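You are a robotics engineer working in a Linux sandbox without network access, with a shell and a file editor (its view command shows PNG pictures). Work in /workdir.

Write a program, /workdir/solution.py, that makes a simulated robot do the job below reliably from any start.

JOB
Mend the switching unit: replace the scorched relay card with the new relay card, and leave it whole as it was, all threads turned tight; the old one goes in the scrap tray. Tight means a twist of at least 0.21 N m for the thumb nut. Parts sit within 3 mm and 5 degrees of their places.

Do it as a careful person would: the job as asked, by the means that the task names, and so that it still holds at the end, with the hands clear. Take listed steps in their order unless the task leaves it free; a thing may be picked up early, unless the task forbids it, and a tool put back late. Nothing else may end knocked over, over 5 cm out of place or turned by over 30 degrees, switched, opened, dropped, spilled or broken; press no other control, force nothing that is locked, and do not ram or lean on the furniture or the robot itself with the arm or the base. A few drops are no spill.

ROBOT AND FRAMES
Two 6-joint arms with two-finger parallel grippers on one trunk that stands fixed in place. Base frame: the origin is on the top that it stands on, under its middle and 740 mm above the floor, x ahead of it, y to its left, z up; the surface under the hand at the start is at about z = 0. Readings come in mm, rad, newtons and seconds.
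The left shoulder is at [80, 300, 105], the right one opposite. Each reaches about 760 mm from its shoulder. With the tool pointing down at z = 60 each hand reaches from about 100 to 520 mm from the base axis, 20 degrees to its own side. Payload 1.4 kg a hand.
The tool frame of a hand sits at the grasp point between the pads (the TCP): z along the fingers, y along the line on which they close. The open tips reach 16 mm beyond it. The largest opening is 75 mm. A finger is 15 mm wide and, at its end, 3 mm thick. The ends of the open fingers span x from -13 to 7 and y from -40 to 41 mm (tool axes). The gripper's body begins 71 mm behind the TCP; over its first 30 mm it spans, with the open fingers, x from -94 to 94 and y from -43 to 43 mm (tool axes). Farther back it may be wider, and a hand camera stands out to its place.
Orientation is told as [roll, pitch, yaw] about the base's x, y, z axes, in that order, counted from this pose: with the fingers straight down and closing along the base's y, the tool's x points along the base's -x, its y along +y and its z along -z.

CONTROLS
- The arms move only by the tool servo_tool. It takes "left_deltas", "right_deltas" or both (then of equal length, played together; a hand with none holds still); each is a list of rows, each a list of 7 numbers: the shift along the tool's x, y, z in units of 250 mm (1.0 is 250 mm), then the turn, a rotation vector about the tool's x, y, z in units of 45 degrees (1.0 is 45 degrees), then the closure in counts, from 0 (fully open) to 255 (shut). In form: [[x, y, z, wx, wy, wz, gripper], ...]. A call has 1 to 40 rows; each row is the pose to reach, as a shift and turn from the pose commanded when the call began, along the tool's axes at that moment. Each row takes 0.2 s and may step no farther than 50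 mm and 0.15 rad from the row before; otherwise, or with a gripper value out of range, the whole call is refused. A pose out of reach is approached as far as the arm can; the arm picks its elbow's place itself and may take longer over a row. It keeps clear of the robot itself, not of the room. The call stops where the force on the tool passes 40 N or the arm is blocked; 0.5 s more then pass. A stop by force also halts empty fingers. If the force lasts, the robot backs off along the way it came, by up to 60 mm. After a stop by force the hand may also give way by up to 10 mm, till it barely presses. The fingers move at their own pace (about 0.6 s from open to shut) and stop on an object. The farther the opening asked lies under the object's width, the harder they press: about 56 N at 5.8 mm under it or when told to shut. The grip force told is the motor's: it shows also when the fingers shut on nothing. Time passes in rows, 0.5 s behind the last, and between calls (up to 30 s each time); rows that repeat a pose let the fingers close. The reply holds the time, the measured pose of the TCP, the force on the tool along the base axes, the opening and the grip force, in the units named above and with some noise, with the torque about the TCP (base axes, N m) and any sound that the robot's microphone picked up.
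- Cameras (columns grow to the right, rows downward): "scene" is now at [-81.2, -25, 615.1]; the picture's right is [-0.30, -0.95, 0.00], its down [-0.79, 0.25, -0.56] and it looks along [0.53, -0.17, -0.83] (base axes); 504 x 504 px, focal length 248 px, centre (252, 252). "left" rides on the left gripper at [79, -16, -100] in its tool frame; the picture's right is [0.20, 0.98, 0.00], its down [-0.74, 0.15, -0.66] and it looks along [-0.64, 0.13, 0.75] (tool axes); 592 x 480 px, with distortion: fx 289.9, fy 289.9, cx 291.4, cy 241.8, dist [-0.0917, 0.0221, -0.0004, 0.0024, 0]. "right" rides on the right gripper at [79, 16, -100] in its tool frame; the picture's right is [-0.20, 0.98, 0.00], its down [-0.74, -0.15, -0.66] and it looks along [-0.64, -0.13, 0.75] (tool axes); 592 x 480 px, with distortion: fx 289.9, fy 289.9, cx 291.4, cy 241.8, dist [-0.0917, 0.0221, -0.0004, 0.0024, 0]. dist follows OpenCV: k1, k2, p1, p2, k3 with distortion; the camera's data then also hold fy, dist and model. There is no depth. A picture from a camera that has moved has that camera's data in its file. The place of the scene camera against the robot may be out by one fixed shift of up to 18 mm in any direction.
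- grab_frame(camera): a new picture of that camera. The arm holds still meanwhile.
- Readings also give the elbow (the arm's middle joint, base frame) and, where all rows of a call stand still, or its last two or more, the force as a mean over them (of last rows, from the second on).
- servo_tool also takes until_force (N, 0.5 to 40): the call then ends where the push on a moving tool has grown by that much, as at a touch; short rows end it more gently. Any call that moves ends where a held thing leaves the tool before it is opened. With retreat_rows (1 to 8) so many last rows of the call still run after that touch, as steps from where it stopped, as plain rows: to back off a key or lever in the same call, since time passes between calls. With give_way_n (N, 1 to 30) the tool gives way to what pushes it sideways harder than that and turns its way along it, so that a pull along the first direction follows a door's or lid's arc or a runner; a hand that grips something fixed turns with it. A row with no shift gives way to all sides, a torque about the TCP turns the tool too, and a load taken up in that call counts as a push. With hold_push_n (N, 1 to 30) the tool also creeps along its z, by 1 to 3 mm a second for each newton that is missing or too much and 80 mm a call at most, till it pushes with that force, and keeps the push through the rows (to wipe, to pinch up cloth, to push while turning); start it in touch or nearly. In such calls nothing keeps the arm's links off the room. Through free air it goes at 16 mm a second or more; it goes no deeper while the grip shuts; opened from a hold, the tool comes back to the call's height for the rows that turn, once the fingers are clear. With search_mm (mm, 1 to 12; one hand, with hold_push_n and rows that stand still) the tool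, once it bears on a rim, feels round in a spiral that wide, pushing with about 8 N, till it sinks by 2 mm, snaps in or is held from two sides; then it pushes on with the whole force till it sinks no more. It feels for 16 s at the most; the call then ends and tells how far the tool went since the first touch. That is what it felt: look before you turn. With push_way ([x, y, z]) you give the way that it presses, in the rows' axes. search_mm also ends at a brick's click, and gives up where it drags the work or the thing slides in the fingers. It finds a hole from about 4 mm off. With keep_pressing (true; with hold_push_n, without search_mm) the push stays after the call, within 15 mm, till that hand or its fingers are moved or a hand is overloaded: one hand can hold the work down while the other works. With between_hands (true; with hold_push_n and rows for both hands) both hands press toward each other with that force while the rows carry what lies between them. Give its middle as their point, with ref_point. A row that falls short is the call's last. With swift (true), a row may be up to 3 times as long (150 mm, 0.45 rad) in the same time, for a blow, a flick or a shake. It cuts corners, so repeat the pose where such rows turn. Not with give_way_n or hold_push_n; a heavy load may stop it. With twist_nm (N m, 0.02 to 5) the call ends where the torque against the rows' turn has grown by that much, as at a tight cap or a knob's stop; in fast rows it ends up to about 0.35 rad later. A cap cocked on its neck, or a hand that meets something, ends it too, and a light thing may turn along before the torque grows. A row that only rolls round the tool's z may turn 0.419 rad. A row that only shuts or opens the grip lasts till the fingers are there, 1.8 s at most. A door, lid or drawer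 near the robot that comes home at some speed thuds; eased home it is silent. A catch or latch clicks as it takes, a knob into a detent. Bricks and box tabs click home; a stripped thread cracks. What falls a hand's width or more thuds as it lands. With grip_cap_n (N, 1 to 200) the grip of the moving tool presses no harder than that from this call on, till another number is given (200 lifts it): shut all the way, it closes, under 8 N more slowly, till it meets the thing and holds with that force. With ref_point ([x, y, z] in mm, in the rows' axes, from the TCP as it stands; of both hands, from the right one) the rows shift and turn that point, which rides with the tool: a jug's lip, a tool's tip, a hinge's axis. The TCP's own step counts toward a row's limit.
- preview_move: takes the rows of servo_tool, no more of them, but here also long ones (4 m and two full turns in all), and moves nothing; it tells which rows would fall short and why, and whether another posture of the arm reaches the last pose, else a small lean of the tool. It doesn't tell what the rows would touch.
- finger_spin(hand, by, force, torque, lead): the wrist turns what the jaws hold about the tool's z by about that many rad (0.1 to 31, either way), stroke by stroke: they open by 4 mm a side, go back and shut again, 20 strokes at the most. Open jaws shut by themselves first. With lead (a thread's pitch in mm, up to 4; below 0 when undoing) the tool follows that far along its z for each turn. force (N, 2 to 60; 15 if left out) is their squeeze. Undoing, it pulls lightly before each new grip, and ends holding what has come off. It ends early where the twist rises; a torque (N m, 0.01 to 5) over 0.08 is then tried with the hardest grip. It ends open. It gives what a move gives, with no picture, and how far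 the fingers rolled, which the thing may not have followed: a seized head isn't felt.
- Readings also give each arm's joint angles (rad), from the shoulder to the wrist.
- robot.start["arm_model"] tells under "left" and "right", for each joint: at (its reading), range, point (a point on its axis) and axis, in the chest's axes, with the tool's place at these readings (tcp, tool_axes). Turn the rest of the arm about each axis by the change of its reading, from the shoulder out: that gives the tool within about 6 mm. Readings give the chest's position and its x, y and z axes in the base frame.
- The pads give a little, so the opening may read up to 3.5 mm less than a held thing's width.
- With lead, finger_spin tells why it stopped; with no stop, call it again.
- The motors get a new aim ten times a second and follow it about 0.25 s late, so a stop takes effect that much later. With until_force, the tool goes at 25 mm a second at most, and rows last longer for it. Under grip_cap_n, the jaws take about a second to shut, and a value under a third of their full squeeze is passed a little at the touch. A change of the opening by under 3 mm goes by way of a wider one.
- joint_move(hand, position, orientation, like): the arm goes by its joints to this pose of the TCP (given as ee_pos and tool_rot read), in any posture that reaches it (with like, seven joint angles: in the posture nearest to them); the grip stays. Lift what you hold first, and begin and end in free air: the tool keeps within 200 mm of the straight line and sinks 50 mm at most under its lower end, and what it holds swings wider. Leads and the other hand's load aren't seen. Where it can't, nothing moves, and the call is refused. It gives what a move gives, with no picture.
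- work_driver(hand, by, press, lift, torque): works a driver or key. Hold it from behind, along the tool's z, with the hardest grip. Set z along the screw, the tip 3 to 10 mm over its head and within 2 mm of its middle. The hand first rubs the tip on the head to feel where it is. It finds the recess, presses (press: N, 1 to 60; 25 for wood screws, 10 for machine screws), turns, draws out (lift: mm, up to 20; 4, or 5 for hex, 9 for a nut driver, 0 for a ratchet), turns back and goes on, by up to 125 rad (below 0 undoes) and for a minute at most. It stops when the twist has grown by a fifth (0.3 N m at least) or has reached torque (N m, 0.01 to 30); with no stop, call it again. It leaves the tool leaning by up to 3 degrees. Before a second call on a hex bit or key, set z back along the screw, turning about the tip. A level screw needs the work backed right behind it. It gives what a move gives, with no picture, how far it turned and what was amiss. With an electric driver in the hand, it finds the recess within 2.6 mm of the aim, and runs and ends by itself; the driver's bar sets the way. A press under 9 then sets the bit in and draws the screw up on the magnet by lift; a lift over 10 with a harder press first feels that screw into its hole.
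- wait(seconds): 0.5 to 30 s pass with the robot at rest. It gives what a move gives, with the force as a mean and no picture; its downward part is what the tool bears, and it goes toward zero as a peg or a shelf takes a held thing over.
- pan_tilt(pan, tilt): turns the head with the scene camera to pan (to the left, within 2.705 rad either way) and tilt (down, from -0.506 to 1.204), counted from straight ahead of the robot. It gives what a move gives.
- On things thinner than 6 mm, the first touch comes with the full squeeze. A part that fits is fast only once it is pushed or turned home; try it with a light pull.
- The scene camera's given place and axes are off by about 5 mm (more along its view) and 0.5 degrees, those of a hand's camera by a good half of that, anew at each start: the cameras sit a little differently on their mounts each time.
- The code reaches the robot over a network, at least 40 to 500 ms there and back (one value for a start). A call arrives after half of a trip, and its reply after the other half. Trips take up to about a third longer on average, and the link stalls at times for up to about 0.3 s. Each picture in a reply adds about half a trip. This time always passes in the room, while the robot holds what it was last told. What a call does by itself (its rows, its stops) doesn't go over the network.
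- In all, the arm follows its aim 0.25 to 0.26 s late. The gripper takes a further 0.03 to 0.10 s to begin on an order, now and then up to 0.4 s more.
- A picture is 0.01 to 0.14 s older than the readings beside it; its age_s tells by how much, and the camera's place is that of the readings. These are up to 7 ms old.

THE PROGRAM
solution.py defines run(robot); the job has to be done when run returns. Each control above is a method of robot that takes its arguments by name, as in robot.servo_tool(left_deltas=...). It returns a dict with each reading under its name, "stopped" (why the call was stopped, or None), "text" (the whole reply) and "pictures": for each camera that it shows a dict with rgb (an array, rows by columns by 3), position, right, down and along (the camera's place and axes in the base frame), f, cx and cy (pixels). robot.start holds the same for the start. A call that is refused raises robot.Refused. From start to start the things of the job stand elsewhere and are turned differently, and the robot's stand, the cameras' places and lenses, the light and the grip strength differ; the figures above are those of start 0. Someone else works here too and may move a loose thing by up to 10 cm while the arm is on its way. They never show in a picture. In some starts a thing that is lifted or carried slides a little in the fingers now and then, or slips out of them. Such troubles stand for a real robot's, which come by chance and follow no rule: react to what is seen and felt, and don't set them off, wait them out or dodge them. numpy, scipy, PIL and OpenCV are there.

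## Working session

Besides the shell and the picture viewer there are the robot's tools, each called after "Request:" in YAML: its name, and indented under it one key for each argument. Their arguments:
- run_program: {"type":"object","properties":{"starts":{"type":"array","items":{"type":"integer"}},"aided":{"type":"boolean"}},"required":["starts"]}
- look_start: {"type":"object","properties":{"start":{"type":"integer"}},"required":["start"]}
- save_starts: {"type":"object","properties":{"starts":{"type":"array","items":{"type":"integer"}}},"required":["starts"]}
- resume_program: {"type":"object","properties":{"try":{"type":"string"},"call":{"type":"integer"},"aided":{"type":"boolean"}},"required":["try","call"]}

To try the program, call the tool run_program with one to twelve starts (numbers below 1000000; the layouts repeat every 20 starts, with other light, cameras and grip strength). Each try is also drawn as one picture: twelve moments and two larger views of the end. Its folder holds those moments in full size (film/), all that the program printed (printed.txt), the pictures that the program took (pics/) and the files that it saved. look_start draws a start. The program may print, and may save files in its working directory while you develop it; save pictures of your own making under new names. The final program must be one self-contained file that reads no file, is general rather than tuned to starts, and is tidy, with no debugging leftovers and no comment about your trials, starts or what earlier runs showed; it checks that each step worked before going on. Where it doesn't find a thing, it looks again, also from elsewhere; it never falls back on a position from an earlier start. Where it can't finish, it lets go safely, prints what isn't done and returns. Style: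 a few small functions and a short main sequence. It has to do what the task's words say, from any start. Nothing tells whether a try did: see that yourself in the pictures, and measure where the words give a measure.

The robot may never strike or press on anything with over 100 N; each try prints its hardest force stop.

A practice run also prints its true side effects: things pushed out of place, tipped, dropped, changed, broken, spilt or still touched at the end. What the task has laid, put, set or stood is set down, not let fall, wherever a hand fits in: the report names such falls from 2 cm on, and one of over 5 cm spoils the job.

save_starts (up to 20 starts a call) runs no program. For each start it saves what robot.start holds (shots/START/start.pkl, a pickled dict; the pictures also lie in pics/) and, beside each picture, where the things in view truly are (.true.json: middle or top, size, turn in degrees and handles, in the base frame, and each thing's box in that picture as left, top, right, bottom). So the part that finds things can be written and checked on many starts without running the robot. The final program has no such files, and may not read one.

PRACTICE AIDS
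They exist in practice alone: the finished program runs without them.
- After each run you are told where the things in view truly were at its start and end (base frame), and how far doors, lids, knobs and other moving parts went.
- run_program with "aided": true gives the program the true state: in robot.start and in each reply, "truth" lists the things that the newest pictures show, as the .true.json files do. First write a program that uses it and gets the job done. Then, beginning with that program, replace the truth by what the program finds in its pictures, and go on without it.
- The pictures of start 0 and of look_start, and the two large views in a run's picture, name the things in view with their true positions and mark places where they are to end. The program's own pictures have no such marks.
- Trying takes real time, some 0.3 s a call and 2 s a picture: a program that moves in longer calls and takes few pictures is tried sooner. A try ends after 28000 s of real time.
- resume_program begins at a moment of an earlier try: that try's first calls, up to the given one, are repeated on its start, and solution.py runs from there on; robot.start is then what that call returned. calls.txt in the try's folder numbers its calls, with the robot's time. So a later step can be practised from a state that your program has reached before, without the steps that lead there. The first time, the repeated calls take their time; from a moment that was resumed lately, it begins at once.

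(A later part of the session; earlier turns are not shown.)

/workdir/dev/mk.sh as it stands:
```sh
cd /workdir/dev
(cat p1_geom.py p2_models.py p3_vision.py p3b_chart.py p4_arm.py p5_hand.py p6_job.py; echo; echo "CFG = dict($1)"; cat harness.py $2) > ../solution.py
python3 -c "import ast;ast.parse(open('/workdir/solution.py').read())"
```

```bash
cd /workdir/dev; head -c 29000 p6_job.py
```

```text
# ---------------------------------------------------------------- the things of the job

class Thing:
    """Something on the bench. period is the turn after which it looks the same, berth how far the gripper keeps off."""

    def __init__(self, name, pieces, period=360, clear=False, berth=4):
        self.name, self.shape, self.period, self.berth, self.pose = name, Shape(pieces, clear=clear), period, berth, None

    def alike(self, T):
        return [T @ pose(yaw=yaw) for yaw in range(0, 360, self.period)]


class Part(Thing):
    """A part of the unit. seat is its pose in the unit, entry the height over it at which it is free,
    and each grip gives the place of the fingertips, the tool's yaw and the part's width there."""

    def __init__(self, name, pieces, seat, entry, grips, period=360, clear=False):
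        super().__init__(name, pieces, period, clear)
        self.seat, self.entry, self.grips, self.round = seat, entry, grips, period < 90
        self.spot, self.lost = None, False

    def offset(self, goal):
        """The part's step from the goal, or from the pose like it that lies nearest."""
        step = min((gap(T, self.pose) for T in self.alike(goal)), key=norm)
        return step * [1, 1, 1, 1, 1, not self.round]

    def proud(self, goal):
        """How far the corner that is raised most stands over where it would be at the goal."""
        return np.max(carry(self.pose, self.shape.corners)[:, 2] - carry(goal, self.shape.corners)[:, 2])

    def lose(self, how):
        self.lost = True
        raise Trouble(f"the {self.name} {how}")


class Job:
    def __init__(self, robot):
        self.robot, self.hands = robot, [Hand(robot, "left"), Hand(robot, "right")]
        self.chart = Chart(View(robot.start["pictures"]["scene"]))
        self.sides = self.chart.sides()
        self.unit = Thing("switching unit", unit_pieces())
        self.tray = Thing("scrap tray", tray_pieces(), 180)
        self.leaflet = Thing("leaflet", leaflet_pieces(265), berth=15)
        ends = (("left", 1), ("right", -1))
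        grips = [((0, 0, NUT_GRIP), yaw, 28.5) for yaw in range(0, 360, 30)]
        self.nuts = [Part(f"{side} thumb nut", nut_pieces(), pose(0, end * STUD_Y, 72), 16, grips, 30) for side, end in ends]
        grips = [((0, 45 * end, 1.5), -90 * end, 56) for _, end in ends]
        self.guard = Part("guard", guard_pieces(), pose(z=64), 24, grips, 180, clear=True)
        grips = [((0, 0, 13), yaw, 23.5) for yaw in (-90, 90)]
        self.plugs = [Part(f"{side} link plug", plug_pieces(), pose(0, end * 52, 37), 10, grips, 180) for side, end in ends]
        grips = [((2, 0, 10), yaw, 28) for yaw in (-90, 90)] + [((2, 0, 16.5), yaw, 53) for yaw in (0, 180)]
        self.old_card = Part("scorched relay card", card_pieces(scorched=True), pose(z=30), 9, grips)
        self.new_card = Part("new relay card", card_pieces(), pose(z=30), 9, grips)
        self.fitted = [self.old_card, *self.plugs, self.guard, *self.nuts]
        self.things = [self.unit, self.tray, self.leaflet, self.new_card, *self.fitted]

    def home(self, part):
        return self.unit.pose @ part.seat

    def seated(self, part):
        step = part.offset(self.home(part))
        return not part.lost and not self.holder(part) and norm(step[:2]) < 5 and abs(step[2]) < part.entry

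    def holder(self, part):
        return next((hand for hand in self.hands if hand.load is part), None)

    def nearest_hand(self, T):
        return min(self.hands, key=lambda hand: norm(T[:2, 3] - hand.arm.foot))

    def known(self, *but):
        return [thing for thing in self.things if thing.pose is not None and thing not in but]

    def scene(self, *but):
        return [(thing.shape, thing.pose) for thing in self.known(*but)]

    def rest(self, but=None):
        for hand in self.hands:
            if hand is not but:
                hand.rest(self.sides)


# ---------------------------------------------------------------- seeing

def fit_thing(job, view, thing, guess, spread, searches=3):
    """Fits a thing from a guess in the base frame; the other things and the fingers may hide parts of it."""
    into = inv(view.place)
    others = [(shape, into @ T) for shape, T in job.scene(thing)] + view.foreground
    return Fit(view, thing.shape, into @ guess, spread, others, searches)


def sight(job, view, thing, spread, guesses=None, least=0.55):
    """Takes the thing's pose from the view, if it shows there."""
    fits = [fit_thing(job, view, thing, guess, spread) for guess in guesses or [thing.pose]]
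    best = max(fits, key=lambda fit: fit.quality * (fit.count > 20))
    if best.quality < least or best.count <= 20:
        return False
    thing.pose = view.place @ best.pose
    return True


def look(job, hand):
    """Takes a picture with the hand's camera, and from it the hand's true pose and the pose of its load."""
    view = View(job.robot.grab_frame(camera=hand.side)["pictures"][hand.side])
    view.place, view.foreground = hand.pose @ hand.mount, [(hand.fingers(), inv(hand.mount))]
    if hand.load:
        spread = axes_change(hand.pose @ pose(z=10), hand.load.pose) * [2.5, 0.7, 2.5, 1, 4, 1]
        view.shows_load = sight(job, view, hand.load, spread, least=0.62) or sight(job, view, hand.load, 3 * spread, least=0.5)
        hand.hold = inv(hand.pose) @ hand.load.pose
    if job.unit.pose is not None:
        change = axes_change(pose(*hand.pose[:3, 3]), job.unit.pose)
        fit = fit_thing(job, view, job.unit, job.unit.pose, 1.3 * change @ np.linalg.cholesky(hand.arm.doubt(hand.q)))
        view.shows_unit = fit.quality > 0.55 and fit.count > 100
        if view.shows_unit:
            hand.arm.learn(hand.q, hand.read, job.unit.pose @ inv(hand.mount @ fit.pose), change.T @ fit.information @ change)
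            view.place = hand.pose @ hand.mount
            hand.follow_load()
    return view


def survey(job):
    """A chart of the bench from the scene camera, with the arms out of the way."""
    job.rest()
    view = View(job.robot.grab_frame(camera="scene")["pictures"]["scene"])
    if job.unit.pose is not None:
        fit = fit_thing(job, view, job.unit, job.unit.pose, [4, 4, 4, 0.2, 0.2, 0.2])
        if fit.quality > 0.6:
            view.place = job.unit.pose @ inv(fit.pose)
    job.chart = Chart(view)
    return job.chart


def charts(job, thing):
    """Charts from the scene camera, then from the hands' cameras over the thing's last place and all over the bench."""
    yield survey(job)
    places = [pose(x, y) for x, y in ((300, 170), (300, -170), (370, 0), (180, 0), (330, 350), (330, -350))]
    for place in [thing.pose] * (thing.pose is not None) + places:
        for turn in (-70, 70):
            stands = [(hand, pose(*place[:2, 3], 150, hand.arm.bearing(place) + turn) @ DOWN) for hand in job.hands]
            cost, hand, stand = min(((awkwardness(job, hand, thing, T, 60), hand, T) for hand, T in stands), key=first)
            if cost < HARD:
                job.rest(but=hand)
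                hand.pass_through(hand.aloft(hand.pose), stand)
                yield Chart(look(job, hand))


def likely_poses(job, chart, thing, shape, yaws):
    """Where a thing that stands on the bench seems to be, likeliest first."""
    allowed, place = chart.in_view & ~chart.hidden(job.scene(thing)), chart.middle
    for _ in range(2):
        found = chart.candidates(shape, thing.shape, [pose(*place, 0, yaw) for yaw in yaws], allowed)
        place = found[0][1][:2, 3] if found[0][0] > 0.3 else place
    return [T for likeness, T in found if likeness > 0.5]


def locate(job, thing, sources, shape=None, yaws=range(-90, 90, 10)):
    """Takes the pose of a large thing from the first of the charts that shows it."""
    for chart in sources:
        for thing.pose in likely_poses(job, chart, thing, shape or thing.shape, yaws):
            sight(job, chart.view, thing, [8, 8, 0.01, 0.01, 0.01, 6], least=0.3)
            return True
    return False


def find(job, thing, shape=None):
    if not locate(job, thing, charts(job, thing), shape):
        raise Trouble(f"the {thing.name} is nowhere to be seen")


def find_things(job):
    job.robot.pan_tilt(pan=0, tilt=1.0)
    closed = unit_pieces() + placed(card_pieces(scorched=True), job.old_card.seat)
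    closed = [piece for piece in closed if np.ptp(piece[0], axis=0).max() > 25]
    closed += [(carry(job.guard.seat, job.guard.shape.corners), (125, 130, 130), 0)]
    closed += [piece for nut in job.nuts for piece in placed(nut_pieces()[:1], nut.seat)]
    find(job, job.unit, Shape(closed))
    for part in job.fitted:
        part.pose = job.home(part)
    locate(job, job.leaflet, [job.chart], Shape(leaflet_pieces(15)), range(-44, 45, 2))
    for thing in (job.tray, job.new_card):
        find(job, thing)
    choose_spot(job, job.guard)


def get_bearings(job, hand):
    """Shows the unit to a hand's camera from several sides, so that the arm's errors become known."""
    job.rest(but=hand)
    sightings = 0
    for x, y, yaw in ((0, 40, 0), (-20, 90, 80), (0, 70, -70), (-30, 20, -30), (0, 100, 30), (20, 60, 0)):
        place = job.unit.pose @ pose(x, y * hand.sign)
        hand.travel(pose(*place[:3, 3], hand.arm.bearing(place) + (yaw + 20) * hand.sign) @ DOWN)
        hand.jaws(75)
        sightings += look(job, hand).shows_unit
        if sightings == 3:
            return
    raise Trouble(f"the {hand.side} hand's camera does not find the unit")


# ---------------------------------------------------------------- planning

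Plan = namedtuple("Plan", "cost hand grip width goal")
HARD = 45  # the awkwardness beyond which another way is sought


def awkwardness(job, hand, part, T, width):
    """What speaks against a pose of the tool: it is hard to reach, or the gripper comes near other things."""
    q, miss = hand.arm.solve(T)
    aloft = raised(T, max(0, hand.TRAVEL_LEVEL + 25 - T[2, 3]))
    reach = norm(T[:2, 3] - hand.arm.foot)
    cost = 10 * miss + 10 * hand.arm.solve(aloft, q)[1] + 10 * max(0, abs(q[5]) - 1.6)
    cost += max(0, 240 - reach) / 10 + max(0, reach - 400) / 30 + max(0, -hand.sign * hand.arm.bearing(T) - 72) / 2
    cost += sum(25 for mishap in hand.mishaps if norm(gap(mishap, T) * [1, 1, 0.2, 1, 1, 1]) < 20)
    points = gripper_points(width + 14, hand.sign)
    for post in [(0, 0)] + [other.arm.foot for other in job.hands]:
        cost += 2 * max(0, 75 - norm(carry(hand.arm.read_pose(q), points)[:, :2] - post).min())
    points = carry(T, points)
    cost += 2 * max(0, job.sides[0] + 35 - points[:, 1].min(), points[:, 1].max() + 35 - job.sides[1])
    cost += 4 * max(0, -points[:, 2].min())
    return cost + sum(4 * max(0, thing.berth - thing.shape.clearance(carry(inv(thing.pose), points))) for thing in job.known(part))


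def grips_on(job, part):
    """The ways to hold the part, as (cost, hand, the tool's pose in the part's frame, width)."""
    if hand := job.holder(part):
        return [(0, hand, inv(hand.hold), float(hand.reading("opening")))]
    return [(abs(lean) / 4 + 8 * (tips[2] > 15), hand, raised(pose(*tips, yaw, lean), abs(lean) / 10) @ DOWN @ pose(z=-TIP), width)
            for lean in ((0,) if part.round else (0, -14, 14, -26, 26)) for tips, yaw, width in part.grips
            for hand in ([job.nearest_hand(part.pose)] if part.round and job.seated(part) else job.hands)]


def best_plan(job, part, start, goals):
    """The hand and grip that take the part from the start to one of the goals most easily."""
    best = Plan(np.inf, *[None] * 4)
    for cost, hand, grip, width in grips_on(job, part):
        cost += 2 * hand.resting
        if cost < best.cost and (cost := cost + awkwardness(job, hand, part, start @ grip, width)) < best.cost:
            best = min(best, *[Plan(cost + awkwardness(job, hand, part, goal @ grip, width) + norm(gap(start, goal)[3:]) / 45,
                                    hand, grip, width, goal) for goal in goals], key=first)
    return best


def free_spots(job, part):
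    """Poses on the bare bench at which the part could be laid aside, best first."""
    chart, home, spots = job.chart, job.home(part), []
    taken = job.scene(part) + [(other.shape, other.spot) for other in job.fitted if other.spot is not None and other is not part]
    room = ndimage.distance_transform_edt(chart.bare() & ~chart.hidden(taken)) * chart.CELL
    size = part.shape.corners.max(0)
    footprint = box(np.linspace(-size[0], size[0], 3), np.linspace(-size[1], size[1], 9), (0,))
    places = chart.GRID[30:150:4, 80:-80:4].reshape(-1, 3)
    for turn in (0,) if part.round else (0, -30, 30, -60, 60, 90):
        cells = chart.cells(places[:, None] + carry(pose(yaw=yaw_of(home) + turn), footprint)).clip(0)
        margin = room[cells[..., 0], cells[..., 1]].min(1)
        cost = norm(places - carry(job.unit.pose, part.seat[:3, 3] - (110, 0, 0))) + abs(turn) + 5 * np.maximum(0, 30 - margin)
        spots += [(cost[k], pose(*places[k], yaw_of(home) + turn)) for k in np.flatnonzero(margin > 18)]
    return [T for _, T in sorted(spots, key=first)]


def choose_spot(job, part, goals=None):
    """Picks a spot to which the part is easily brought, and from which it is easily brought on to the goals."""
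    tried = []
    for spot in free_spots(job, part):
        if all(norm(spot[:2, 3] - T[:2, 3]) + abs(yaw_of(inv(T) @ spot)) > 40 for _, T in tried):
            cost = best_plan(job, part, part.pose, part.alike(spot)).cost + len(tried) / 2
            tried.append((cost + (best_plan(job, part, spot, goals).cost if goals else 0), spot))
            if min(tried, key=first)[0] < 8 + len(tried) / 2 or len(tried) == 60:
                break
    if not tried:
        raise Trouble(f"there is no room on the bench for the {part.name}")
    part.spot = min(tried, key=first)[1]


# ---------------------------------------------------------------- handling

def close_look(job, part, goals):
    """Looks for the part from just over where it should be."""
    _, hand, grip, _, _ = best_plan(job, part, part.pose, goals)
    job.rest(but=hand)
    hand.width = 75
    hand.travel(part.pose @ grip)
    hand.go(raised(part.pose @ grip, 50), within=5)
    guesses = [part.pose @ pose(yaw=yaw) for yaw in ((0, 180) if part.period == 360 else (0,))]
    return sight(job, look(job, hand), part, [1.5, 1.5, 1, 1, 1, 1] if job.seated(part) else [7, 7, 4, 6, 6, 7], guesses, 0.6)


def search(job, part, goals):
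    last = part.pose
    for chart in charts(job, part):
        for guess in likely_poses(job, chart, part, part.shape, range(0, min(part.period, 180), 10)):
            part.pose = min(part.alike(guess), key=lambda T: norm(gap(last, T)))
            if close_look(job, part, goals):
                part.lost = False
                return
    part.pose = last
    part.lose("is nowhere to be seen")


def pick(job, part, goals):
    """Takes the part up, unless it is held already, so that it can be brought to one of the goals."""
    if job.holder(part):
        return best_plan(job, part, part.pose, goals)
    if part.lost or not close_look(job, part, goals):
        search(job, part, goals)
    plan = best_plan(job, part, part.pose, goals)
    if plan.cost > HARD and goals[0][2, 3] > 0 and not job.seated(part):
        lay_aside(job, part, goals)
        plan = best_plan(job, part, part.pose, goals)
    reach_round(job, plan.hand, part, plan.grip, plan.width)
    take_hold(job, plan.hand, part, plan.width)
    return plan


def reach_round(job, hand, part, grip, width):
    """Brings the open fingers to both sides of the part, with a last look on the way."""
    job.rest(but=hand)
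    hand.width = min(75, width + 18)
    over = part.pose @ grip
    over[2, 3] = carry(part.pose, part.shape.corners)[:, 2].max() + TIP + 7
    if norm(gap(hand.pose, over) * [1, 1, 0, 1, 1, 1]) > 30:
        hand.travel(over)
    hand.go(over, within=1.5)
    if not sight(job, look(job, hand), part, [1, 1, 0.7, 0.7, 0.7, 1] if job.seated(part) else [2.5, 2.5, 1.5, 2, 2, 2.5]):
        part.lose("is no longer where it was")
    hand.go(part.pose @ grip, within=1, pace=8)


def take_hold(job, hand, part, width):
    """Shuts the fingers on the part and lifts it slowly till it is free."""
    hand.jaws(0)
    try:
        if abs(hand.reading("opening") - width) > 4:
            hand.fail(f"did not get hold of the {part.name}")
        hand.load, hand.hold = part, inv(hand.pose) @ part.pose
        if not look(job, hand).shows_load:
            part.lose("does not lie right between the fingers")
        hand.go(raised(hand.pose, part.entry + 10), within=5, pace=5)
    except Trouble:
        let_go(hand)
        raise


def let_go(hand):
    hand.load = None
    hand.jaws(hand.reading("opening") + 16)
    hand.pass_through(raised(hand.pose, 30), pace=15)


def hover(job, hand, goal):
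    """Holds the load over the goal and looks."""
    if norm(hand.load.offset(goal) * [1, 1, 0, 1, 1, 1]) > 20:
        hand.travel(goal @ inv(hand.hold))
    hand.go(raised(goal, 38) @ inv(hand.hold), within=5)
    return look(job, hand)


def set_down(job, hand, goal):
    """Stands the load on what is under it, and sees that it stays there."""
    part = hand.load
    hand.go(raised(goal, 7) @ inv(hand.hold), within=2, pace=10)
    for _ in range(3):
        before = part.pose[2, 3]
        hand.move(raised(goal, -10) @ inv(hand.hold), pace=2.5, until_force=6)
        if part.pose[2, 3] < goal[2, 3] + 1.5 or part.pose[2, 3] > before - 1:
            break
    let_go(hand)
    view = look(job, hand)
    if not sight(job, view, part, [3, 3, 2, 2, 2, 3], [pose(*part.pose[:2, 3], goal[2, 3], yaw_of(part.pose))]):
        part.lose("did not stay where it was put")
    return view


def lay_aside(job, part, goals=None):
    if not job.holder(part):
        survey(job)
    choose_spot(job, part, goals)
    if part.round and job.seated(part):
        unscrew(job, part)
    plan = pick(job, part, part.alike(part.spot))
    hover(job, plan.hand, plan.goal)
    set_down(job, plan.hand, plan.goal)


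def scrap(job, card):
    find(job, job.tray)
    beds = job.tray.alike(raised(job.tray.pose, TRAY_FLOOR))
    if job.seated(card) and close_look(job, card, beds) and abs(card.offset(job.home(card))[5]) > 90:
        job.new_card.seat = card.seat = card.seat @ pose(yaw=180)
    plan = pick(job, card, beds)
    bed = inv(job.tray.pose) @ plan.goal
    for spread in ([8, 8, 2, 0.01, 0.01, 4], [2, 2, 1, 0.01, 0.01, 1]):
        if not sight(job, hover(job, plan.hand, job.tray.pose @ bed), job.tray, spread, least=0.4):
            raise Trouble("the scrap tray is no longer where it was")
    view = set_down(job, plan.hand, job.tray.pose @ bed)
    if not sight(job, view, job.tray, [4, 4, 2, 0.01, 0.01, 2], least=0.4):
        raise Trouble(f"the {card.name} is not seen to lie in the scrap tray")


def line_up(job, hand, goal):
    """Brings the load to just over its seat, by what the camera shows of both."""
    part = hand.load
    if norm(part.offset(goal)[:2]) > 10:
        hand.travel(goal @ inv(hand.hold))
    for height in (12, 0, 0, 0):
        hand.go(raised(goal, part.entry + height) @ inv(hand.hold), within=3 if height else 0.7)
        view = look(job, hand)
        if not (view.shows_unit and view.shows_load):
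            hand.fail(f"does not see both the {part.name} and its seat")
        if not height and norm(part.offset(goal) * [1, 1, 0, 0.3, 0.3, 1]) < 0.8:
            break


def press_home(job, hand, goal):
    """Lowers the load into its seat; where it catches on a rim, it is eased round till it sinks. Tells whether it is in."""
    part, hand.heard = hand.load, ""
    depth = 13 if part in job.plugs else 5
    hand.move(raised(goal, -depth) @ inv(hand.hold), pace=3)
    look(job, hand)
    if part.proud(goal) > 1.5 and "snap" not in hand.heard:
        middle = moved(hand.read, -part.offset(goal)[:2])
        hand.play([moved(middle, (2 + k / 5) * np.array([np.cos(k), np.sin(k)])) for k in range(14)] + [middle])
    hand.play([raised(hand.read, depth + part.offset(goal)[2] - 1)])
    look(job, hand)
    return "snap" in hand.heard if part in job.plugs else part.proud(goal) < 2.6


def put_in(job, part, short=0):
    """Brings the part into its seat, or to so far short of it."""
    home = job.home(part)
    _, hand, _, _, goal = pick(job, part, part.alike(home) if part.round else [home])
    for _ in range(4):
        line_up(job, hand, goal)
        if press_home(job, hand, raised(goal, short)):
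            break
    else:
        hand.fail(f"cannot get the {part.name} into its seat")
    let_go(hand)
    if not sight(job, look(job, hand), part, [0.7, 0.7, 1.5, 2, 2, 2], [raised(goal, short), part.pose]):
        part.lose("did not stay in its seat")
    if part.proud(goal) > short + 2.8 or norm(part.offset(goal) * [1, 1, 0, 0, 0, 0.6]) > 2.8:
        raise Trouble(f"the {part.name} does not sit right")


# ---------------------------------------------------------------- thumb nuts

THREAD, END, LEAD = 7.3, 105, 1.25 * 210 / 360  # a nut's travel, half a stroke in degrees and its travel in a stroke
TIGHT, WRIST_FRICTION = 0.21, 0.14  # N m


def on_nut(job, hand, nut, rise, turn):
    """The tool's pose on a nut that stands so far over its seat, turned so far from the middle of the wrist's range."""
    home = job.home(nut)
    return pose(*home[:2, 3], home[2, 3] + rise + NUT_GRIP + TIP, hand.arm.bearing(home) + turn) @ DOWN


def swing(job, hand, nut, rises, turns, step=21):
    """Read poses for a turn about the nut's axis."""
    count = int(np.ceil(abs(turns[1] - turns[0]) / step)) + 1
    return [hand.arm.read_pose(hand.arm.solve(on_nut(job, hand, nut, rise, turn))[0])
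            for rise, turn in zip(np.linspace(*rises, count), np.linspace(*turns, count))][1:]


def swing_back(job, hand, nut, rise, pull, turn):
    """Eases off the pull along the stud, opens the fingers and turns back for the next stroke."""
    back = swing(job, hand, nut, (rise - pull,) * 2, (wrapped(yaw_of(hand.pose) - hand.arm.bearing(nut.pose)), turn))
    hand.play([raised(hand.read, -pull)] * 2 + back, [0, 48] + [48] * len(back), swift=True)


def rise_of(job, hand, nut, turns):
    """How far the nut stands over its seat, as seen from the sides given."""
    job.rest(but=hand)
    hand.width = 48
    hand.travel(on_nut(job, hand, nut, 0, turns[0]))
    for turn in turns:
        hand.go(on_nut(job, hand, nut, 25, turn), within=4)
        if not sight(job, look(job, hand), nut, [0.7, 0.7, 4, 2, 2, 0.01], [raised(job.home(nut), THREAD / 2)]):
            nut.lose("is not on its stud")
    return max(0, nut.offset(job.home(nut))[2])


def grip_nut(job, hand, nut, rise, turn):
    hand.go(on_nut(job, hand, nut, rise, turn), within=1.5)
    hand.jaws(0)
    if abs(hand.reading("opening") - 28.5) > 4:
        let_go(hand)
        raise Trouble(f"the fingers did not get hold of the {nut.name}")


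def unscrew(job, nut):
    """Turns the nut, stroke by stroke, till a light pull lifts it off its stud."""
    hand = job.nearest_hand(nut.pose)
    rise = rise_of(job, hand, nut, (END, -END))
    for _ in range(16):
        grip_nut(job, hand, nut, rise, -END)
        hand.play(swing(job, hand, nut, (rise, rise + LEAD), (-END, END)), swift=True)
        rise, pull, before = min(rise + LEAD, THREAD + 0.5), 0, hand.pose[2, 3]
        if rise > THREAD:
            hand.play([raised(hand.read, height) for height in (5, 10, 15)])
            pull = 15 - (hand.pose[2, 3] - before)
            if pull < 7:
                hand.load, hand.hold = nut, inv(pose(z=NUT_GRIP + TIP) @ DOWN)
                return hand.go(on_nut(job, hand, nut, 28, END), within=4, pace=5)
        swing_back(job, hand, nut, rise, pull, -END)
    raise Trouble(f"the {nut.name} does not come off")


def bears_twist(hand):
    """Whether the gripped nut stands up to more than the twist that counts as tight."""
    hand.play([moved(hand.read, [0, 0, 0, 0, 0, -turn]) for turn in (4, 8, 8, 8)])
    return hand.reading("moment")[2] > TIGHT + WRIST_FRICTION


def screw_on(job, nut):
    """Sets the nut on its stud and turns it down, pressing lightly at first and slowly at the end, till it is tight."""
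    if not job.seated(nut):
        put_in(job, nut, short=THREAD)
    hand, tight = job.nearest_hand(nut.pose), False
    rise = rise_of(job, hand, nut, (-END, END))
    for _ in range(15):
        grip_nut(job, hand, nut, rise, END)
        press, swift = 3 * (rise > THREAD - 1.5), rise > 1.8
        stroke = swing(job, hand, nut, (rise - press, rise - press - LEAD), (END, -END), 21 if swift else 7)
        if hand.play(stroke, swift=swift, twist_nm=2 * TIGHT) and (tight := bears_twist(hand)):
            break
        rise = max(rise - LEAD, 0)
        swing_back(job, hand, nut, rise, -press, END)
    let_go(hand)
    if rise_of(job, hand, nut, (-60, 60)) > 1.5 or not tight:
        if tight:
            unscrew(job, nut)
        raise Trouble(f"the {nut.name} is not down tight")


# ---------------------------------------------------------------- the job

def steps_of(job):
    return [("finding the unit, the tray and the new card", find_things),
            *[(f"finding the {hand.side} hand's bearings", get_bearings, hand) for hand in job.hands],
            *[(f"taking off the {part.name}", lay_aside, part) for part in (*job.nuts, job.guard, *job.plugs)],
            ("scrapping the scorched relay card", scrap, job.old_card),
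            *[(f"putting in the {part.name}", put_in, part) for part in (job.new_card, *job.plugs, job.guard)],
            *[(f"screwing on the {nut.name}", screw_on, nut) for nut in job.nuts]]


def clear_hands(job):
    for hand in job.hands:
        if hand.load:
            lay_aside(job, hand.load)
    job.rest()


def persist(job, step, *what):
    """Does a step, starting it anew after a mishap, every other time with empty hands. Tells whether it is done."""
    for failures in range(6):
        try:
            if failures in (2, 4):
                clear_hands(job)
            step(job, *what)
            return True
        except (Trouble, job.robot.Refused) as trouble:
            print(f"Mishap: {trouble}.")
    return False


def run(robot):
    job = Job(robot)
    steps = steps_of(job)
    while steps and persist(job, *steps[0][1:]):
        steps.pop(0)
    persist(job, clear_hands)
    print("Not done: " + "; ".join(step[0] for step in steps) if steps else "The switching unit is mended.")
```

```bash
cd /workdir/dev; tail -c +29001 p6_job.py; echo ------; cat harness.py; cat tr.sh; cat t18.py
```

```text
------


# ======== development harness
import pickle, time, glob, traceback, sys
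np.set_printoptions(precision=1, suppress=True, linewidth=220, legacy='1.25')
class Dev: log = []; calls = 0; job = None; out = None; truth = []; states = {}; t0 = time.time(); fits = []
def note(*a): print(*a, file=Dev.out, flush=True)
def short(T): return np.r_[T[:3, 3], Rotation.from_matrix(T[:3, :3]).as_euler('xyz', degrees=True)]
class Spy:
    def __init__(s, robot): s.robot, s.start, s.Refused = robot, robot.start, robot.Refused
    def __getattr__(s, name):
        def call(**kw):
            r = getattr(s.robot, name)(**kw); Dev.calls += 1
            if r.get('truth'): Dev.truth = r['truth']
            stack = '<'.join(f.name for f in traceback.extract_stack()[-2:-6:-1] if f.name not in ('play', 'run', 'step', 'wrapped_step'))
            if name == 'grab_frame':
                pic = r['pictures'][kw['camera']]; Dev.fits = []
                Dev.log.append(dict(tag=stack, side=kw['camera'], pic={**pic, 'rgb': cv2.imencode('.png', np.asarray(pic['rgb']))[1]}, state=state(Dev.job), truth=r.get('truth'), fits=Dev.fits))
                note(f'{Dev.calls} PIC {len(Dev.log) - 1} {kw["camera"]} {stack}')
            elif name == 'servo_tool':
                k = 'left' if 'left_deltas' in kw else 'right'; h = Dev.job.hands[k == 'right']; old = h.reply; h.reply = r
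                note(Dev.calls, 't%.0f' % r['time'], k[0].upper(), stack, len(kw[k + '_deltas']), short(h.pose @ inv(DOWN)), 'F', r[k + '_wrist_force'], 'Mz', r[k + '_moment'][2], 'op', r[k + '_opening'], r.get('heard') or '', (r['stopped'] or '')[:150], *[l[:200] for l in r['text'].splitlines() if 'short' in l or 'reach' in l]); h.reply = old
            else: note(Dev.calls, name, r.get('heard') or '')
            return r
        return call
def state(job):
    import copy
    return copy.deepcopy(dict(calls=Dev.calls, things={t.name: {k: v for k, v in vars(t).items() if k in ('pose', 'spot', 'lost', 'seat')} for t in job.things},
        hands=[{**{k: v for k, v in vars(h).items() if k in ('mount', 'width', 'resting', 'hold', 'mishaps')}, 'reply': {k: v for k, v in h.reply.items() if k not in ('pictures', 'truth')}} for h in job.hands],
        loads=[h.load and h.load.name for h in job.hands], arms=[vars(h.arm) for h in job.hands]))
def restore(job, st):
    for t in job.things: vars(t).update(st['things'].get(t.name, {}))
    for h, a, b, l in zip(job.hands, st['hands'], st['arms'], st['loads']):
        vars(h).update(a); vars(h.arm).update(b); h.load = next((t for t in job.things if t.name == l), None)
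_fit_thing = fit_thing
def fit_thing(job, view, thing, guess, spread, *a, **k):
    f = _fit_thing(job, view, thing, guess, spread, *a, **k); P = view.place @ f.pose
    if hasattr(f, 'debug'): Dev.fits.append(f.debug)
    if thing is job.unit:
        m = view.foreground[0][1] if view.foreground else np.eye(4)
        note('     unit q%.2f n%d' % (f.quality, f.count), 'innov', gap(view.place @ m, guess @ inv(f.pose) @ m))
    else:
        rel = short(inv(job.unit.pose) @ P); tr = ''
        if Dev.centre is not None:
            c = carry(inv(job.unit.pose) @ P, [0, 0, thing.shape.corners[:, 2].max() / 2])
            ts = [(np.array(t['centre']) - Dev.centre, t['yaw'] + 90, t['tilt']) for t in Dev.truth if 'centre' in t and t['name'].split()[-1] == thing.name.split()[-1]]
            if ts: t = min(ts, key=lambda t: norm(t[0] - c)); tr = f'err {c - t[0]} true yaw {t[1]} tilt {t[2]}'
        note('     %s q%.2f n%d' % (thing.name, f.quality, f.count), rel, 'd', gap(guess, P), tr)
    return f
_best_plan, _search = best_plan, search
def best_plan(job, part, start, goals):
    p = _best_plan(job, part, start, goals)
    if traceback.extract_stack()[-2].name == 'pick': note('     plan', part.name, round(p.cost, 1), p.hand.side, short(p.grip @ inv(DOWN)), short(p.goal))
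    return p
def search(job, part, *a):
    note('!!!! SEARCH', part.name); print('search', part.name); return _search(job, part, *a)
_steps_of, _run = steps_of, run
def steps_of(job):
    Dev.job = job; steps = _steps_of(job); first = 0
    if CFG.get('resume'):
        d = '/workdir/runs/%03d_start%d' % CFG['resume'][:2]; first = CFG['resume'][2]
        st = pickle.load(open(d + '/states.pkl', 'rb'))[first] if 'pic' not in CFG else pickle.load(open(d + '/log.pkl', 'rb'))[CFG['pic']]['state']; restore(job, st); Dev.calls = st['calls']
    def wrap(i, f):
        def wrapped_step(job, *a):
            if i not in Dev.states:
                Dev.states[i] = state(job); pickle.dump(Dev.states, open('states.pkl', 'wb'))
            note(f'==== step {i} {f.__name__} {getattr(a[0], "name", "") if a else ""} call {Dev.calls} real {time.time() - Dev.t0:.0f} cpu {time.process_time():.0f}')
            try: return f(job, *a)
            except (Trouble, job.robot.Refused) as t: note('!!!! TROUBLE', t); raise
        wrapped_step.__name__ = f.__name__
        return wrapped_step
    if 'extra' in globals(): steps = extra(job, steps)
    return [tuple(wrap(i, x) if callable(x) else x for x in s) for i, s in enumerate(steps)][first:CFG.get('stop')] + [tuple(wrap(CFG.get('stop') or len(steps), lambda job, *a: None) if callable(x) else x for x in steps[0])]
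def run(robot):
    Dev.out = open('dev.txt', 'w'); spy = Spy(robot)
    if 'any' in CFG: CFG.update(min(CFG['any'], key=lambda c: abs(c['t'] - robot.start['time'])))
    if CFG.get('resume'): spy.start = pickle.load(open('/workdir/runs/%03d_start%d/start.pkl' % CFG['resume'][:2], 'rb'))
    pickle.dump(dict(spy.start), open('start.pkl', 'wb'))
    Dev.centre = next((np.r_[t['centre'][:2], 0] for t in spy.start.get('truth', []) if t['name'] == 'clear guard'), None)
    try: _run(spy)
    except Exception:
        note(traceback.format_exc()); print(traceback.format_exc()[-120:])
        for c in ('left', 'right', 'scene'): spy.grab_frame(camera=c)
    finally:
        pickle.dump(Dev.log, open('log.pkl', 'wb')); print('calls', Dev.calls, 'pics', len(Dev.log), 'real %.0f cpu %.0f' % (time.time() - Dev.t0, time.process_time()), 'last step', max(Dev.states, default=None))
# tr.sh run start lines
echo "#### $1 $2"; grep -m${4:-1} -B$3 TROUBLE /workdir/runs/$1_start$2/dev.txt | sed 's/  */ /g; s/move<pass_through<//; s/\[ /[/g' | cut -c1-180
from lib2 import *
# movements of things that were not held
for d in sorted(glob.glob('/workdir/runs/%s_*'%sys.argv[1])):
    L=pickle.load(open(d+'/log.pkl','rb')); last={}
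    for i,e in enumerate(L):
        for t in e['truth']:
            if 'centre' not in t or t['name'] in('thumb nut','link plug'): continue
            n=t['name']; c=np.array(t['centre'])
            if n in last and c[2]<25+(n=='leaflet')*200 and abs(last[n][1][2]-c[2])<8 and norm(c-last[n][1])>1.5: print(d[-7:],n,last[n][0],i,e['tag'],c-last[n][1],t['yaw']-last[n][2])
            last[n]=(i,c,t['yaw'])
```

```bash
cd /workdir/dev; sh mk.sh ""; ls -la ../solution.py; df -h /workdir | tail -1; du -sh /workdir/runs
```

```text
-rw-r--r-- 1 agent agent 64524 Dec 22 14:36 ../solution.py
/dev/vda        252G  3.3G   78G   4% /
1.3G	/workdir/runs
```

Request:
run_program:
  starts: [28,29,23,25,31,33,34,12,4,20,26,7]
  aided: true

```text
start 28: the program ran to its end; ended at 1010 s after 537 calls; force stops 0; side effects: none; picture: runs/017_start28/film.png
truly, at the start (base frame, mm): relay card middle [264.0, 292.0, 13.0], turned -165.0 degrees; clear guard middle [338.0, 108.0, 68.0], turned -90.0 degrees; link plug middle [338.0, 160.0, 50.0], turned -90.0 degrees; thumb nut middle [338.0, 206.0, 79.0], turned -90.0 degrees; link plug middle [338.0, 56.0, 50.0], turned -90.0 degrees; thumb nut middle [338.0, 10.0, 79.0], turned -90.0 degrees; scorched relay card middle [338.0, 108.0, 41.0], turned -90.0 degrees; scrap tray top [265.0, -210.0, 4.0], turned -86.0 degrees; scrap tray middle [265.0, -210.0, 15.0], turned -86.0 degrees; leaflet middle [572.0, 53.0, 133.0], turned -94.0 degrees
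truly, at the end (base frame, mm): relay card middle [338.0, 108.0, 41.0], turned -90.0 degrees; clear guard middle [338.0, 108.0, 67.0], turned -90.0 degrees; link plug middle [338.0, 160.0, 50.0], turned -90.0 degrees; thumb nut middle [338.0, 206.0, 79.0], turned -51.0 degrees; link plug middle [338.0, 56.0, 50.0], turned -90.0 degrees; thumb nut middle [338.0, 10.0, 79.0], turned -155.0 degrees; scorched relay card middle [266.0, -209.0, 15.0], turned -85.0 degrees; scrap tray top [265.0, -210.0, 4.0], turned -86.0 degrees; scrap tray middle [265.0, -210.0, 15.0], turned -86.0 degrees; leaflet middle [572.0, 53.0, 133.0], turned -94.0 degrees
The switching unit is mended.
calls 537 pics 107 real 739 cpu 75 last step 15

start 29: the program ran to its end; ended at 1091 s after 606 calls; force stops 0; side effects: none; picture: runs/017_start29/film.png
truly, at the start (base frame, mm): relay card middle [242.0, 345.0, 14.0], turned 73.0 degrees; clear guard middle [288.0, 8.0, 68.0], turned -90.0 degrees; link plug middle [288.0, 60.0, 50.0], turned -90.0 degrees; thumb nut middle [288.0, 106.0, 79.0], turned -90.0 degrees; link plug middle [288.0, -44.0, 50.0], turned -90.0 degrees; thumb nut middle [288.0, -90.0, 79.0], turned -90.0 degrees; scorched relay card middle [288.0, 8.0, 41.0], turned -90.0 degrees; scrap tray top [256.0, -299.0, 4.0], turned -110.0 degrees; scrap tray middle [256.0, -299.0, 15.0], turned -110.0 degrees; leaflet middle [503.0, 46.0, 133.0], turned -97.0 degrees
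truly, at the end (base frame, mm): relay card middle [288.0, 8.0, 41.0], turned -90.0 degrees; clear guard middle [288.0, 8.0, 67.0], turned -90.0 degrees; link plug middle [288.0, 60.0, 50.0], turned -90.0 degrees; thumb nut middle [288.0, 106.0, 79.0], turned 25.0 degrees; link plug middle [288.0, -44.0, 50.0], turned -90.0 degrees; thumb nut middle [288.0, -90.0, 79.0], turned 30.0 degrees; scorched relay card middle [258.0, -299.0, 15.0], turned -110.0 degrees; scrap tray top [256.0, -299.0, 4.0], turned -110.0 degrees; scrap tray middle [256.0, -299.0, 15.0], turned -110.0 degrees; leaflet middle [503.0, 46.0, 133.0], turned -97.0 degrees
Mishap: the right thumb nut is no longer where it was.
search right thumb nut
The switching unit is mended.
calls 606 pics 122 real 779 cpu 81 last step 15

start 23: the program ran to its end; ended at 882 s after 550 calls; force stops 0; side effects: none; picture: runs/017_start23/film.png
truly, at the start (base frame, mm): relay card middle [271.0, 212.0, 13.0], turned 8.0 degrees; clear guard middle [338.0, 58.0, 68.0], turned -90.0 degrees; link plug middle [338.0, 110.0, 50.0], turned -90.0 degrees; thumb nut middle [338.0, 156.0, 79.0], turned -90.0 degrees; link plug middle [338.0, 6.0, 50.0], turned -90.0 degrees; thumb nut middle [338.0, -40.0, 79.0], turned -90.0 degrees; scorched relay card middle [338.0, 58.0, 41.0], turned -90.0 degrees; scrap tray top [247.0, -194.0, 4.0], turned -95.0 degrees; scrap tray middle [247.0, -194.0, 15.0], turned -95.0 degrees; leaflet middle [568.0, 3.0, 133.0], turned -75.0 degrees
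truly, at the end (base frame, mm): relay card middle [338.0, 58.0, 41.0], turned -90.0 degrees; clear guard middle [339.0, 58.0, 67.0], turned -90.0 degrees; link plug middle [338.0, 110.0, 50.0], turned -90.0 degrees; thumb nut middle [338.0, 156.0, 79.0], turned -171.0 degrees; link plug middle [338.0, 6.0, 50.0], turned -90.0 degrees; thumb nut middle [338.0, -40.0, 79.0], turned 40.0 degrees; scorched relay card middle [248.0, -192.0, 15.0], turned -96.0 degrees; scrap tray top [247.0, -194.0, 4.0], turned -95.0 degrees; scrap tray middle [247.0, -194.0, 15.0], turned -95.0 degrees; leaflet middle [568.0, 3.0, 133.0], turned -75.0 degrees
The switching unit is mended.
calls 550 pics 105 real 656 cpu 71 last step 15

start 25: the program ran to its end; ended at 923 s after 557 calls; force stops 0; side effects: none; picture: runs/017_start25/film.png
truly, at the start (base frame, mm): relay card middle [145.0, 167.0, 13.0], turned 139.0 degrees; clear guard middle [238.0, -92.0, 68.0], turned -90.0 degrees; link plug middle [238.0, -40.0, 50.0], turned -90.0 degrees; thumb nut middle [238.0, 6.0, 79.0], turned -90.0 degrees; link plug middle [238.0, -144.0, 50.0], turned -90.0 degrees; thumb nut middle [238.0, -190.0, 79.0], turned -90.0 degrees; scorched relay card middle [238.0, -92.0, 41.0], turned -90.0 degrees; scrap tray top [269.0, -361.0, 4.0], turned -115.0 degrees; scrap tray middle [269.0, -361.0, 15.0], turned -115.0 degrees; leaflet middle [467.0, 32.0, 133.0], turned -82.0 degrees
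truly, at the end (base frame, mm): relay card middle [238.0, -92.0, 41.0], turned -90.0 degrees; clear guard middle [237.0, -93.0, 67.0], turned -90.0 degrees; link plug middle [238.0, -40.0, 50.0], turned -90.0 degrees; thumb nut middle [238.0, 6.0, 79.0], turned 12.0 degrees; link plug middle [238.0, -144.0, 50.0], turned -90.0 degrees; thumb nut middle [238.0, -190.0, 79.0], turned 10.0 degrees; scorched relay card middle [269.0, -362.0, 15.0], turned -115.0 degrees; scrap tray top [269.0, -361.0, 4.0], turned -115.0 degrees; scrap tray middle [269.0, -361.0, 15.0], turned -115.0 degrees; leaflet middle [467.0, 32.0, 133.0], turned -82.0 degrees
Mishap: the right thumb nut is no longer where it was.
search right thumb nut
The switching unit is mended.
calls 557 pics 106 real 695 cpu 79 last step 15

start 31: the program ran to its end; ended at 1023 s after 561 calls; force stops 0; side effects: none; picture: runs/017_start31/film.png
truly, at the start (base frame, mm): relay card middle [206.0, 112.0, 18.0], turned -163.0 degrees; clear guard middle [238.0, -92.0, 68.0], turned -90.0 degrees; link plug middle [238.0, -40.0, 50.0], turned -90.0 degrees; thumb nut middle [238.0, 6.0, 79.0], turned -90.0 degrees; link plug middle [238.0, -144.0, 50.0], turned -90.0 degrees; thumb nut middle [238.0, -190.0, 79.0], turned -90.0 degrees; scorched relay card middle [238.0, -92.0, 41.0], turned -90.0 degrees; scrap tray top [309.0, -384.0, 4.0], turned -71.0 degrees; scrap tray middle [309.0, -384.0, 15.0], turned -71.0 degrees; leaflet middle [476.0, -29.0, 133.0], turned -75.0 degrees
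truly, at the end (base frame, mm): relay card middle [238.0, -92.0, 41.0], turned -90.0 degrees; clear guard middle [239.0, -93.0, 67.0], turned -90.0 degrees; link plug middle [238.0, -40.0, 50.0], turned -90.0 degrees; thumb nut middle [238.0, 6.0, 79.0], turned -22.0 degrees; link plug middle [238.0, -144.0, 50.0], turned -90.0 degrees; thumb nut middle [238.0, -190.0, 79.0], turned -78.0 degrees; scorched relay card middle [307.0, -384.0, 15.0], turned 108.0 degrees; scrap tray top [309.0, -384.0, 4.0], turned -71.0 degrees; scrap tray middle [309.0, -384.0, 15.0], turned -71.0 degrees; leaflet middle [495.0, -18.0, 133.0], turned -81.0 degrees
The switching unit is mended.
calls 561 pics 112 real 733 cpu 82 last step 15

start 33: the program ran to its end; ended at 943 s after 569 calls; force stops 0; side effects: none; picture: runs/017_start33/film.png
truly, at the start (base frame, mm): relay card middle [277.0, 339.0, 17.0], turned 153.0 degrees; clear guard middle [338.0, 8.0, 68.0], turned -90.0 degrees; link plug middle [338.0, 60.0, 50.0], turned -90.0 degrees; thumb nut middle [338.0, 106.0, 79.0], turned -90.0 degrees; link plug middle [338.0, -44.0, 50.0], turned -90.0 degrees; thumb nut middle [338.0, -90.0, 79.0], turned -90.0 degrees; scorched relay card middle [338.0, 8.0, 41.0], turned -90.0 degrees; scrap tray top [404.0, -255.0, 4.0], turned -83.0 degrees; scrap tray middle [404.0, -255.0, 15.0], turned -83.0 degrees; leaflet middle [610.0, -33.0, 133.0], turned -96.0 degrees
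truly, at the end (base frame, mm): relay card middle [338.0, 8.0, 41.0], turned -90.0 degrees; clear guard middle [339.0, 8.0, 67.0], turned -90.0 degrees; link plug middle [338.0, 60.0, 50.0], turned -90.0 degrees; thumb nut middle [338.0, 106.0, 79.0], turned 27.0 degrees; link plug middle [338.0, -44.0, 50.0], turned -90.0 degrees; thumb nut middle [338.0, -90.0, 79.0], turned 11.0 degrees; scorched relay card middle [403.0, -254.0, 15.0], turned -83.0 degrees; scrap tray top [404.0, -255.0, 4.0], turned -83.0 degrees; scrap tray middle [404.0, -255.0, 15.0], turned -83.0 degrees
The switching unit is mended.
calls 569 pics 111 real 827 cpu 132 last step 15

start 34: the program ran to its end; ended at 906 s after 564 calls; force stops 0; side effects: none; picture: runs/017_start34/film.png
truly, at the start (base frame, mm): relay card middle [350.0, 271.0, 17.0], turned -9.0 degrees; clear guard middle [288.0, 58.0, 68.0], turned -90.0 degrees; link plug middle [288.0, 110.0, 50.0], turned -90.0 degrees; thumb nut middle [288.0, 156.0, 79.0], turned -90.0 degrees; link plug middle [288.0, 6.0, 50.0], turned -90.0 degrees; thumb nut middle [288.0, -40.0, 79.0], turned -90.0 degrees; scorched relay card middle [288.0, 58.0, 41.0], turned -90.0 degrees; scrap tray top [220.0, -243.0, 4.0], turned -95.0 degrees; scrap tray middle [220.0, -243.0, 15.0], turned -95.0 degrees; leaflet middle [509.0, -3.0, 133.0], turned -89.0 degrees
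truly, at the end (base frame, mm): relay card middle [288.0, 58.0, 41.0], turned -90.0 degrees; clear guard middle [287.0, 58.0, 67.0], turned -90.0 degrees; link plug middle [288.0, 110.0, 50.0], turned -90.0 degrees; thumb nut middle [288.0, 156.0, 79.0], turned -48.0 degrees; link plug middle [288.0, 6.0, 50.0], turned -90.0 degrees; thumb nut middle [288.0, -40.0, 79.0], turned 25.0 degrees; scorched relay card middle [219.0, -244.0, 15.0], turned -95.0 degrees; scrap tray top [220.0, -243.0, 4.0], turned -95.0 degrees; scrap tray middle [220.0, -243.0, 15.0], turned -95.0 degrees; leaflet middle [509.0, -3.0, 133.0], turned -89.0 degrees
The switching unit is mended.
calls 564 pics 105 real 702 cpu 75 last step 15

start 12: the program ran to its end; ended at 1095 s after 581 calls; force stops 0; side effects: none; picture: runs/017_start12/film.png
truly, at the start (base frame, mm): relay card middle [330.0, 309.0, 17.0], turned 151.0 degrees; clear guard middle [338.0, -42.0, 68.0], turned -90.0 degrees; link plug middle [338.0, 10.0, 50.0], turned -90.0 degrees; thumb nut middle [338.0, 56.0, 79.0], turned -90.0 degrees; link plug middle [338.0, -94.0, 50.0], turned -90.0 degrees; thumb nut middle [338.0, -140.0, 79.0], turned -90.0 degrees; scorched relay card middle [338.0, -42.0, 41.0], turned -90.0 degrees; scrap tray top [259.0, -326.0, 4.0], turned -73.0 degrees; scrap tray middle [259.0, -326.0, 15.0], turned -73.0 degrees; leaflet middle [574.0, -87.0, 133.0], turned -87.0 degrees
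truly, at the end (base frame, mm): relay card middle [338.0, -42.0, 41.0], turned -90.0 degrees; clear guard middle [337.0, -43.0, 67.0], turned -90.0 degrees; link plug middle [338.0, 10.0, 50.0], turned -90.0 degrees; thumb nut middle [338.0, 56.0, 79.0], turned 24.0 degrees; link plug middle [338.0, -94.0, 50.0], turned -90.0 degrees; thumb nut middle [338.0, -140.0, 79.0], turned 39.0 degrees; scorched relay card middle [258.0, -327.0, 15.0], turned -73.0 degrees; scrap tray top [259.0, -326.0, 4.0], turned -73.0 degrees; scrap tray middle [259.0, -326.0, 15.0], turned -73.0 degrees
search left link plug
The switching unit is mended.
calls 581 pics 116 real 825 cpu 115 last step 15

start 4: the program ran to its end; ended at 929 s after 574 calls; force stops 0; side effects: none; picture: runs/017_start4/film.png
truly, at the start (base frame, mm): relay card middle [296.0, 238.0, 13.0], turned 103.0 degrees; clear guard middle [238.0, -92.0, 68.0], turned -90.0 degrees; link plug middle [238.0, -40.0, 50.0], turned -90.0 degrees; thumb nut middle [238.0, 6.0, 79.0], turned -90.0 degrees; link plug middle [238.0, -144.0, 50.0], turned -90.0 degrees; thumb nut middle [238.0, -190.0, 79.0], turned -90.0 degrees; scorched relay card middle [238.0, -92.0, 41.0], turned -90.0 degrees; scrap tray top [191.0, -411.0, 4.0], turned -92.0 degrees; scrap tray middle [191.0, -411.0, 15.0], turned -92.0 degrees; leaflet middle [448.0, -72.0, 133.0], turned -100.0 degrees
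truly, at the end (base frame, mm): relay card middle [238.0, -92.0, 41.0], turned -90.0 degrees; clear guard middle [238.0, -93.0, 67.0], turned -90.0 degrees; link plug middle [238.0, -40.0, 50.0], turned -90.0 degrees; thumb nut middle [238.0, 6.0, 79.0], turned -94.0 degrees; link plug middle [238.0, -144.0, 50.0], turned -90.0 degrees; thumb nut middle [238.0, -190.0, 79.0], turned -35.0 degrees; scorched relay card middle [193.0, -410.0, 15.0], turned 88.0 degrees; scrap tray top [191.0, -411.0, 4.0], turned -92.0 degrees; scrap tray middle [191.0, -411.0, 15.0], turned -92.0 degrees; leaflet middle [485.0, 66.0, 133.0], turned -100.0 degrees
The switching unit is mended.
calls 574 pics 108 real 696 cpu 80 last step 15

start 20: the program ran to its end; ended at 1005 s after 544 calls; force stops 0; side effects: none; picture: runs/017_start20/film.png
truly, at the start (base frame, mm): relay card middle [286.0, 124.0, 18.0], turned 172.0 degrees; clear guard middle [238.0, -92.0, 68.0], turned -90.0 degrees; link plug middle [238.0, -40.0, 50.0], turned -90.0 degrees; thumb nut middle [238.0, 6.0, 79.0], turned -90.0 degrees; link plug middle [238.0, -144.0, 50.0], turned -90.0 degrees; thumb nut middle [238.0, -190.0, 79.0], turned -90.0 degrees; scorched relay card middle [238.0, -92.0, 41.0], turned -90.0 degrees; scrap tray top [285.0, -374.0, 4.0], turned -117.0 degrees; scrap tray middle [285.0, -374.0, 15.0], turned -117.0 degrees; leaflet middle [494.0, -28.0, 133.0], turned -83.0 degrees
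truly, at the end (base frame, mm): relay card middle [238.0, -92.0, 41.0], turned -90.0 degrees; clear guard middle [238.0, -93.0, 67.0], turned -90.0 degrees; link plug middle [238.0, -40.0, 50.0], turned -90.0 degrees; thumb nut middle [238.0, 6.0, 79.0], turned -20.0 degrees; link plug middle [238.0, -144.0, 50.0], turned -90.0 degrees; thumb nut middle [238.0, -190.0, 79.0], turned 10.0 degrees; scorched relay card middle [285.0, -374.0, 15.0], turned -117.0 degrees; scrap tray top [285.0, -374.0, 4.0], turned -117.0 degrees; scrap tray middle [285.0, -374.0, 15.0], turned -117.0 degrees; leaflet middle [494.0, -28.0, 133.0], turned -83.0 degrees
The switching unit is mended.
calls 544 pics 104 real 710 cpu 78 last step 15

start 26: the program ran to its end; ended at 1000 s after 557 calls; force stops 0; side effects: none; picture: runs/017_start26/film.png
truly, at the start (base frame, mm): relay card middle [266.0, 337.0, 13.0], turned 109.0 degrees; clear guard middle [338.0, 58.0, 68.0], turned -90.0 degrees; link plug middle [338.0, 110.0, 50.0], turned -90.0 degrees; thumb nut middle [338.0, 156.0, 79.0], turned -90.0 degrees; link plug middle [338.0, 6.0, 50.0], turned -90.0 degrees; thumb nut middle [338.0, -40.0, 79.0], turned -90.0 degrees; scorched relay card middle [338.0, 58.0, 41.0], turned -90.0 degrees; scrap tray top [357.0, -264.0, 4.0], turned -96.0 degrees; scrap tray middle [357.0, -264.0, 15.0], turned -96.0 degrees; leaflet middle [602.0, 38.0, 133.0], turned -90.0 degrees
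truly, at the end (base frame, mm): relay card middle [338.0, 58.0, 41.0], turned -90.0 degrees; clear guard middle [339.0, 58.0, 67.0], turned -90.0 degrees; link plug middle [338.0, 110.0, 50.0], turned -90.0 degrees; thumb nut middle [338.0, 156.0, 79.0], turned 8.0 degrees; link plug middle [338.0, 6.0, 50.0], turned -90.0 degrees; thumb nut middle [338.0, -40.0, 79.0], turned 41.0 degrees; scorched relay card middle [357.0, -263.0, 15.0], turned -96.0 degrees; scrap tray top [357.0, -264.0, 4.0], turned -96.0 degrees; scrap tray middle [357.0, -264.0, 15.0], turned -96.0 degrees
The switching unit is mended.
calls 557 pics 110 real 715 cpu 72 last step 15

start 7: the program ran to its end; ended at 968 s after 631 calls; force stops 0; side effects: none; picture: runs/017_start7/film.png
truly, at the start (base frame, mm): relay card middle [299.0, 432.0, 17.0], turned -144.0 degrees; clear guard middle [338.0, 108.0, 68.0], turned -90.0 degrees; link plug middle [338.0, 160.0, 50.0], turned -90.0 degrees; thumb nut middle [338.0, 206.0, 79.0], turned -90.0 degrees; link plug middle [338.0, 56.0, 50.0], turned -90.0 degrees; thumb nut middle [338.0, 10.0, 79.0], turned -90.0 degrees; scorched relay card middle [338.0, 108.0, 41.0], turned -90.0 degrees; scrap tray top [332.0, -217.0, 4.0], turned -97.0 degrees; scrap tray middle [332.0, -217.0, 15.0], turned -97.0 degrees; leaflet middle [545.0, 100.0, 133.0], turned -85.0 degrees
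truly, at the end (base frame, mm): relay card middle [338.0, 108.0, 41.0], turned -90.0 degrees; clear guard middle [338.0, 109.0, 67.0], turned -90.0 degrees; link plug middle [338.0, 160.0, 50.0], turned -90.0 degrees; thumb nut middle [338.0, 206.0, 79.0], turned 42.0 degrees; link plug middle [338.0, 56.0, 50.0], turned -90.0 degrees; thumb nut middle [338.0, 10.0, 79.0], turned 27.0 degrees; scorched relay card middle [330.0, -216.0, 15.0], turned -97.0 degrees; scrap tray top [332.0, -217.0, 4.0], turned -97.0 degrees; scrap tray middle [332.0, -217.0, 15.0], turned -97.0 degrees
Mishap: the guard slipped out of the fingers.
search guard
The switching unit is mended.
calls 631 pics 126 real 714 cpu 81 last step 15
```

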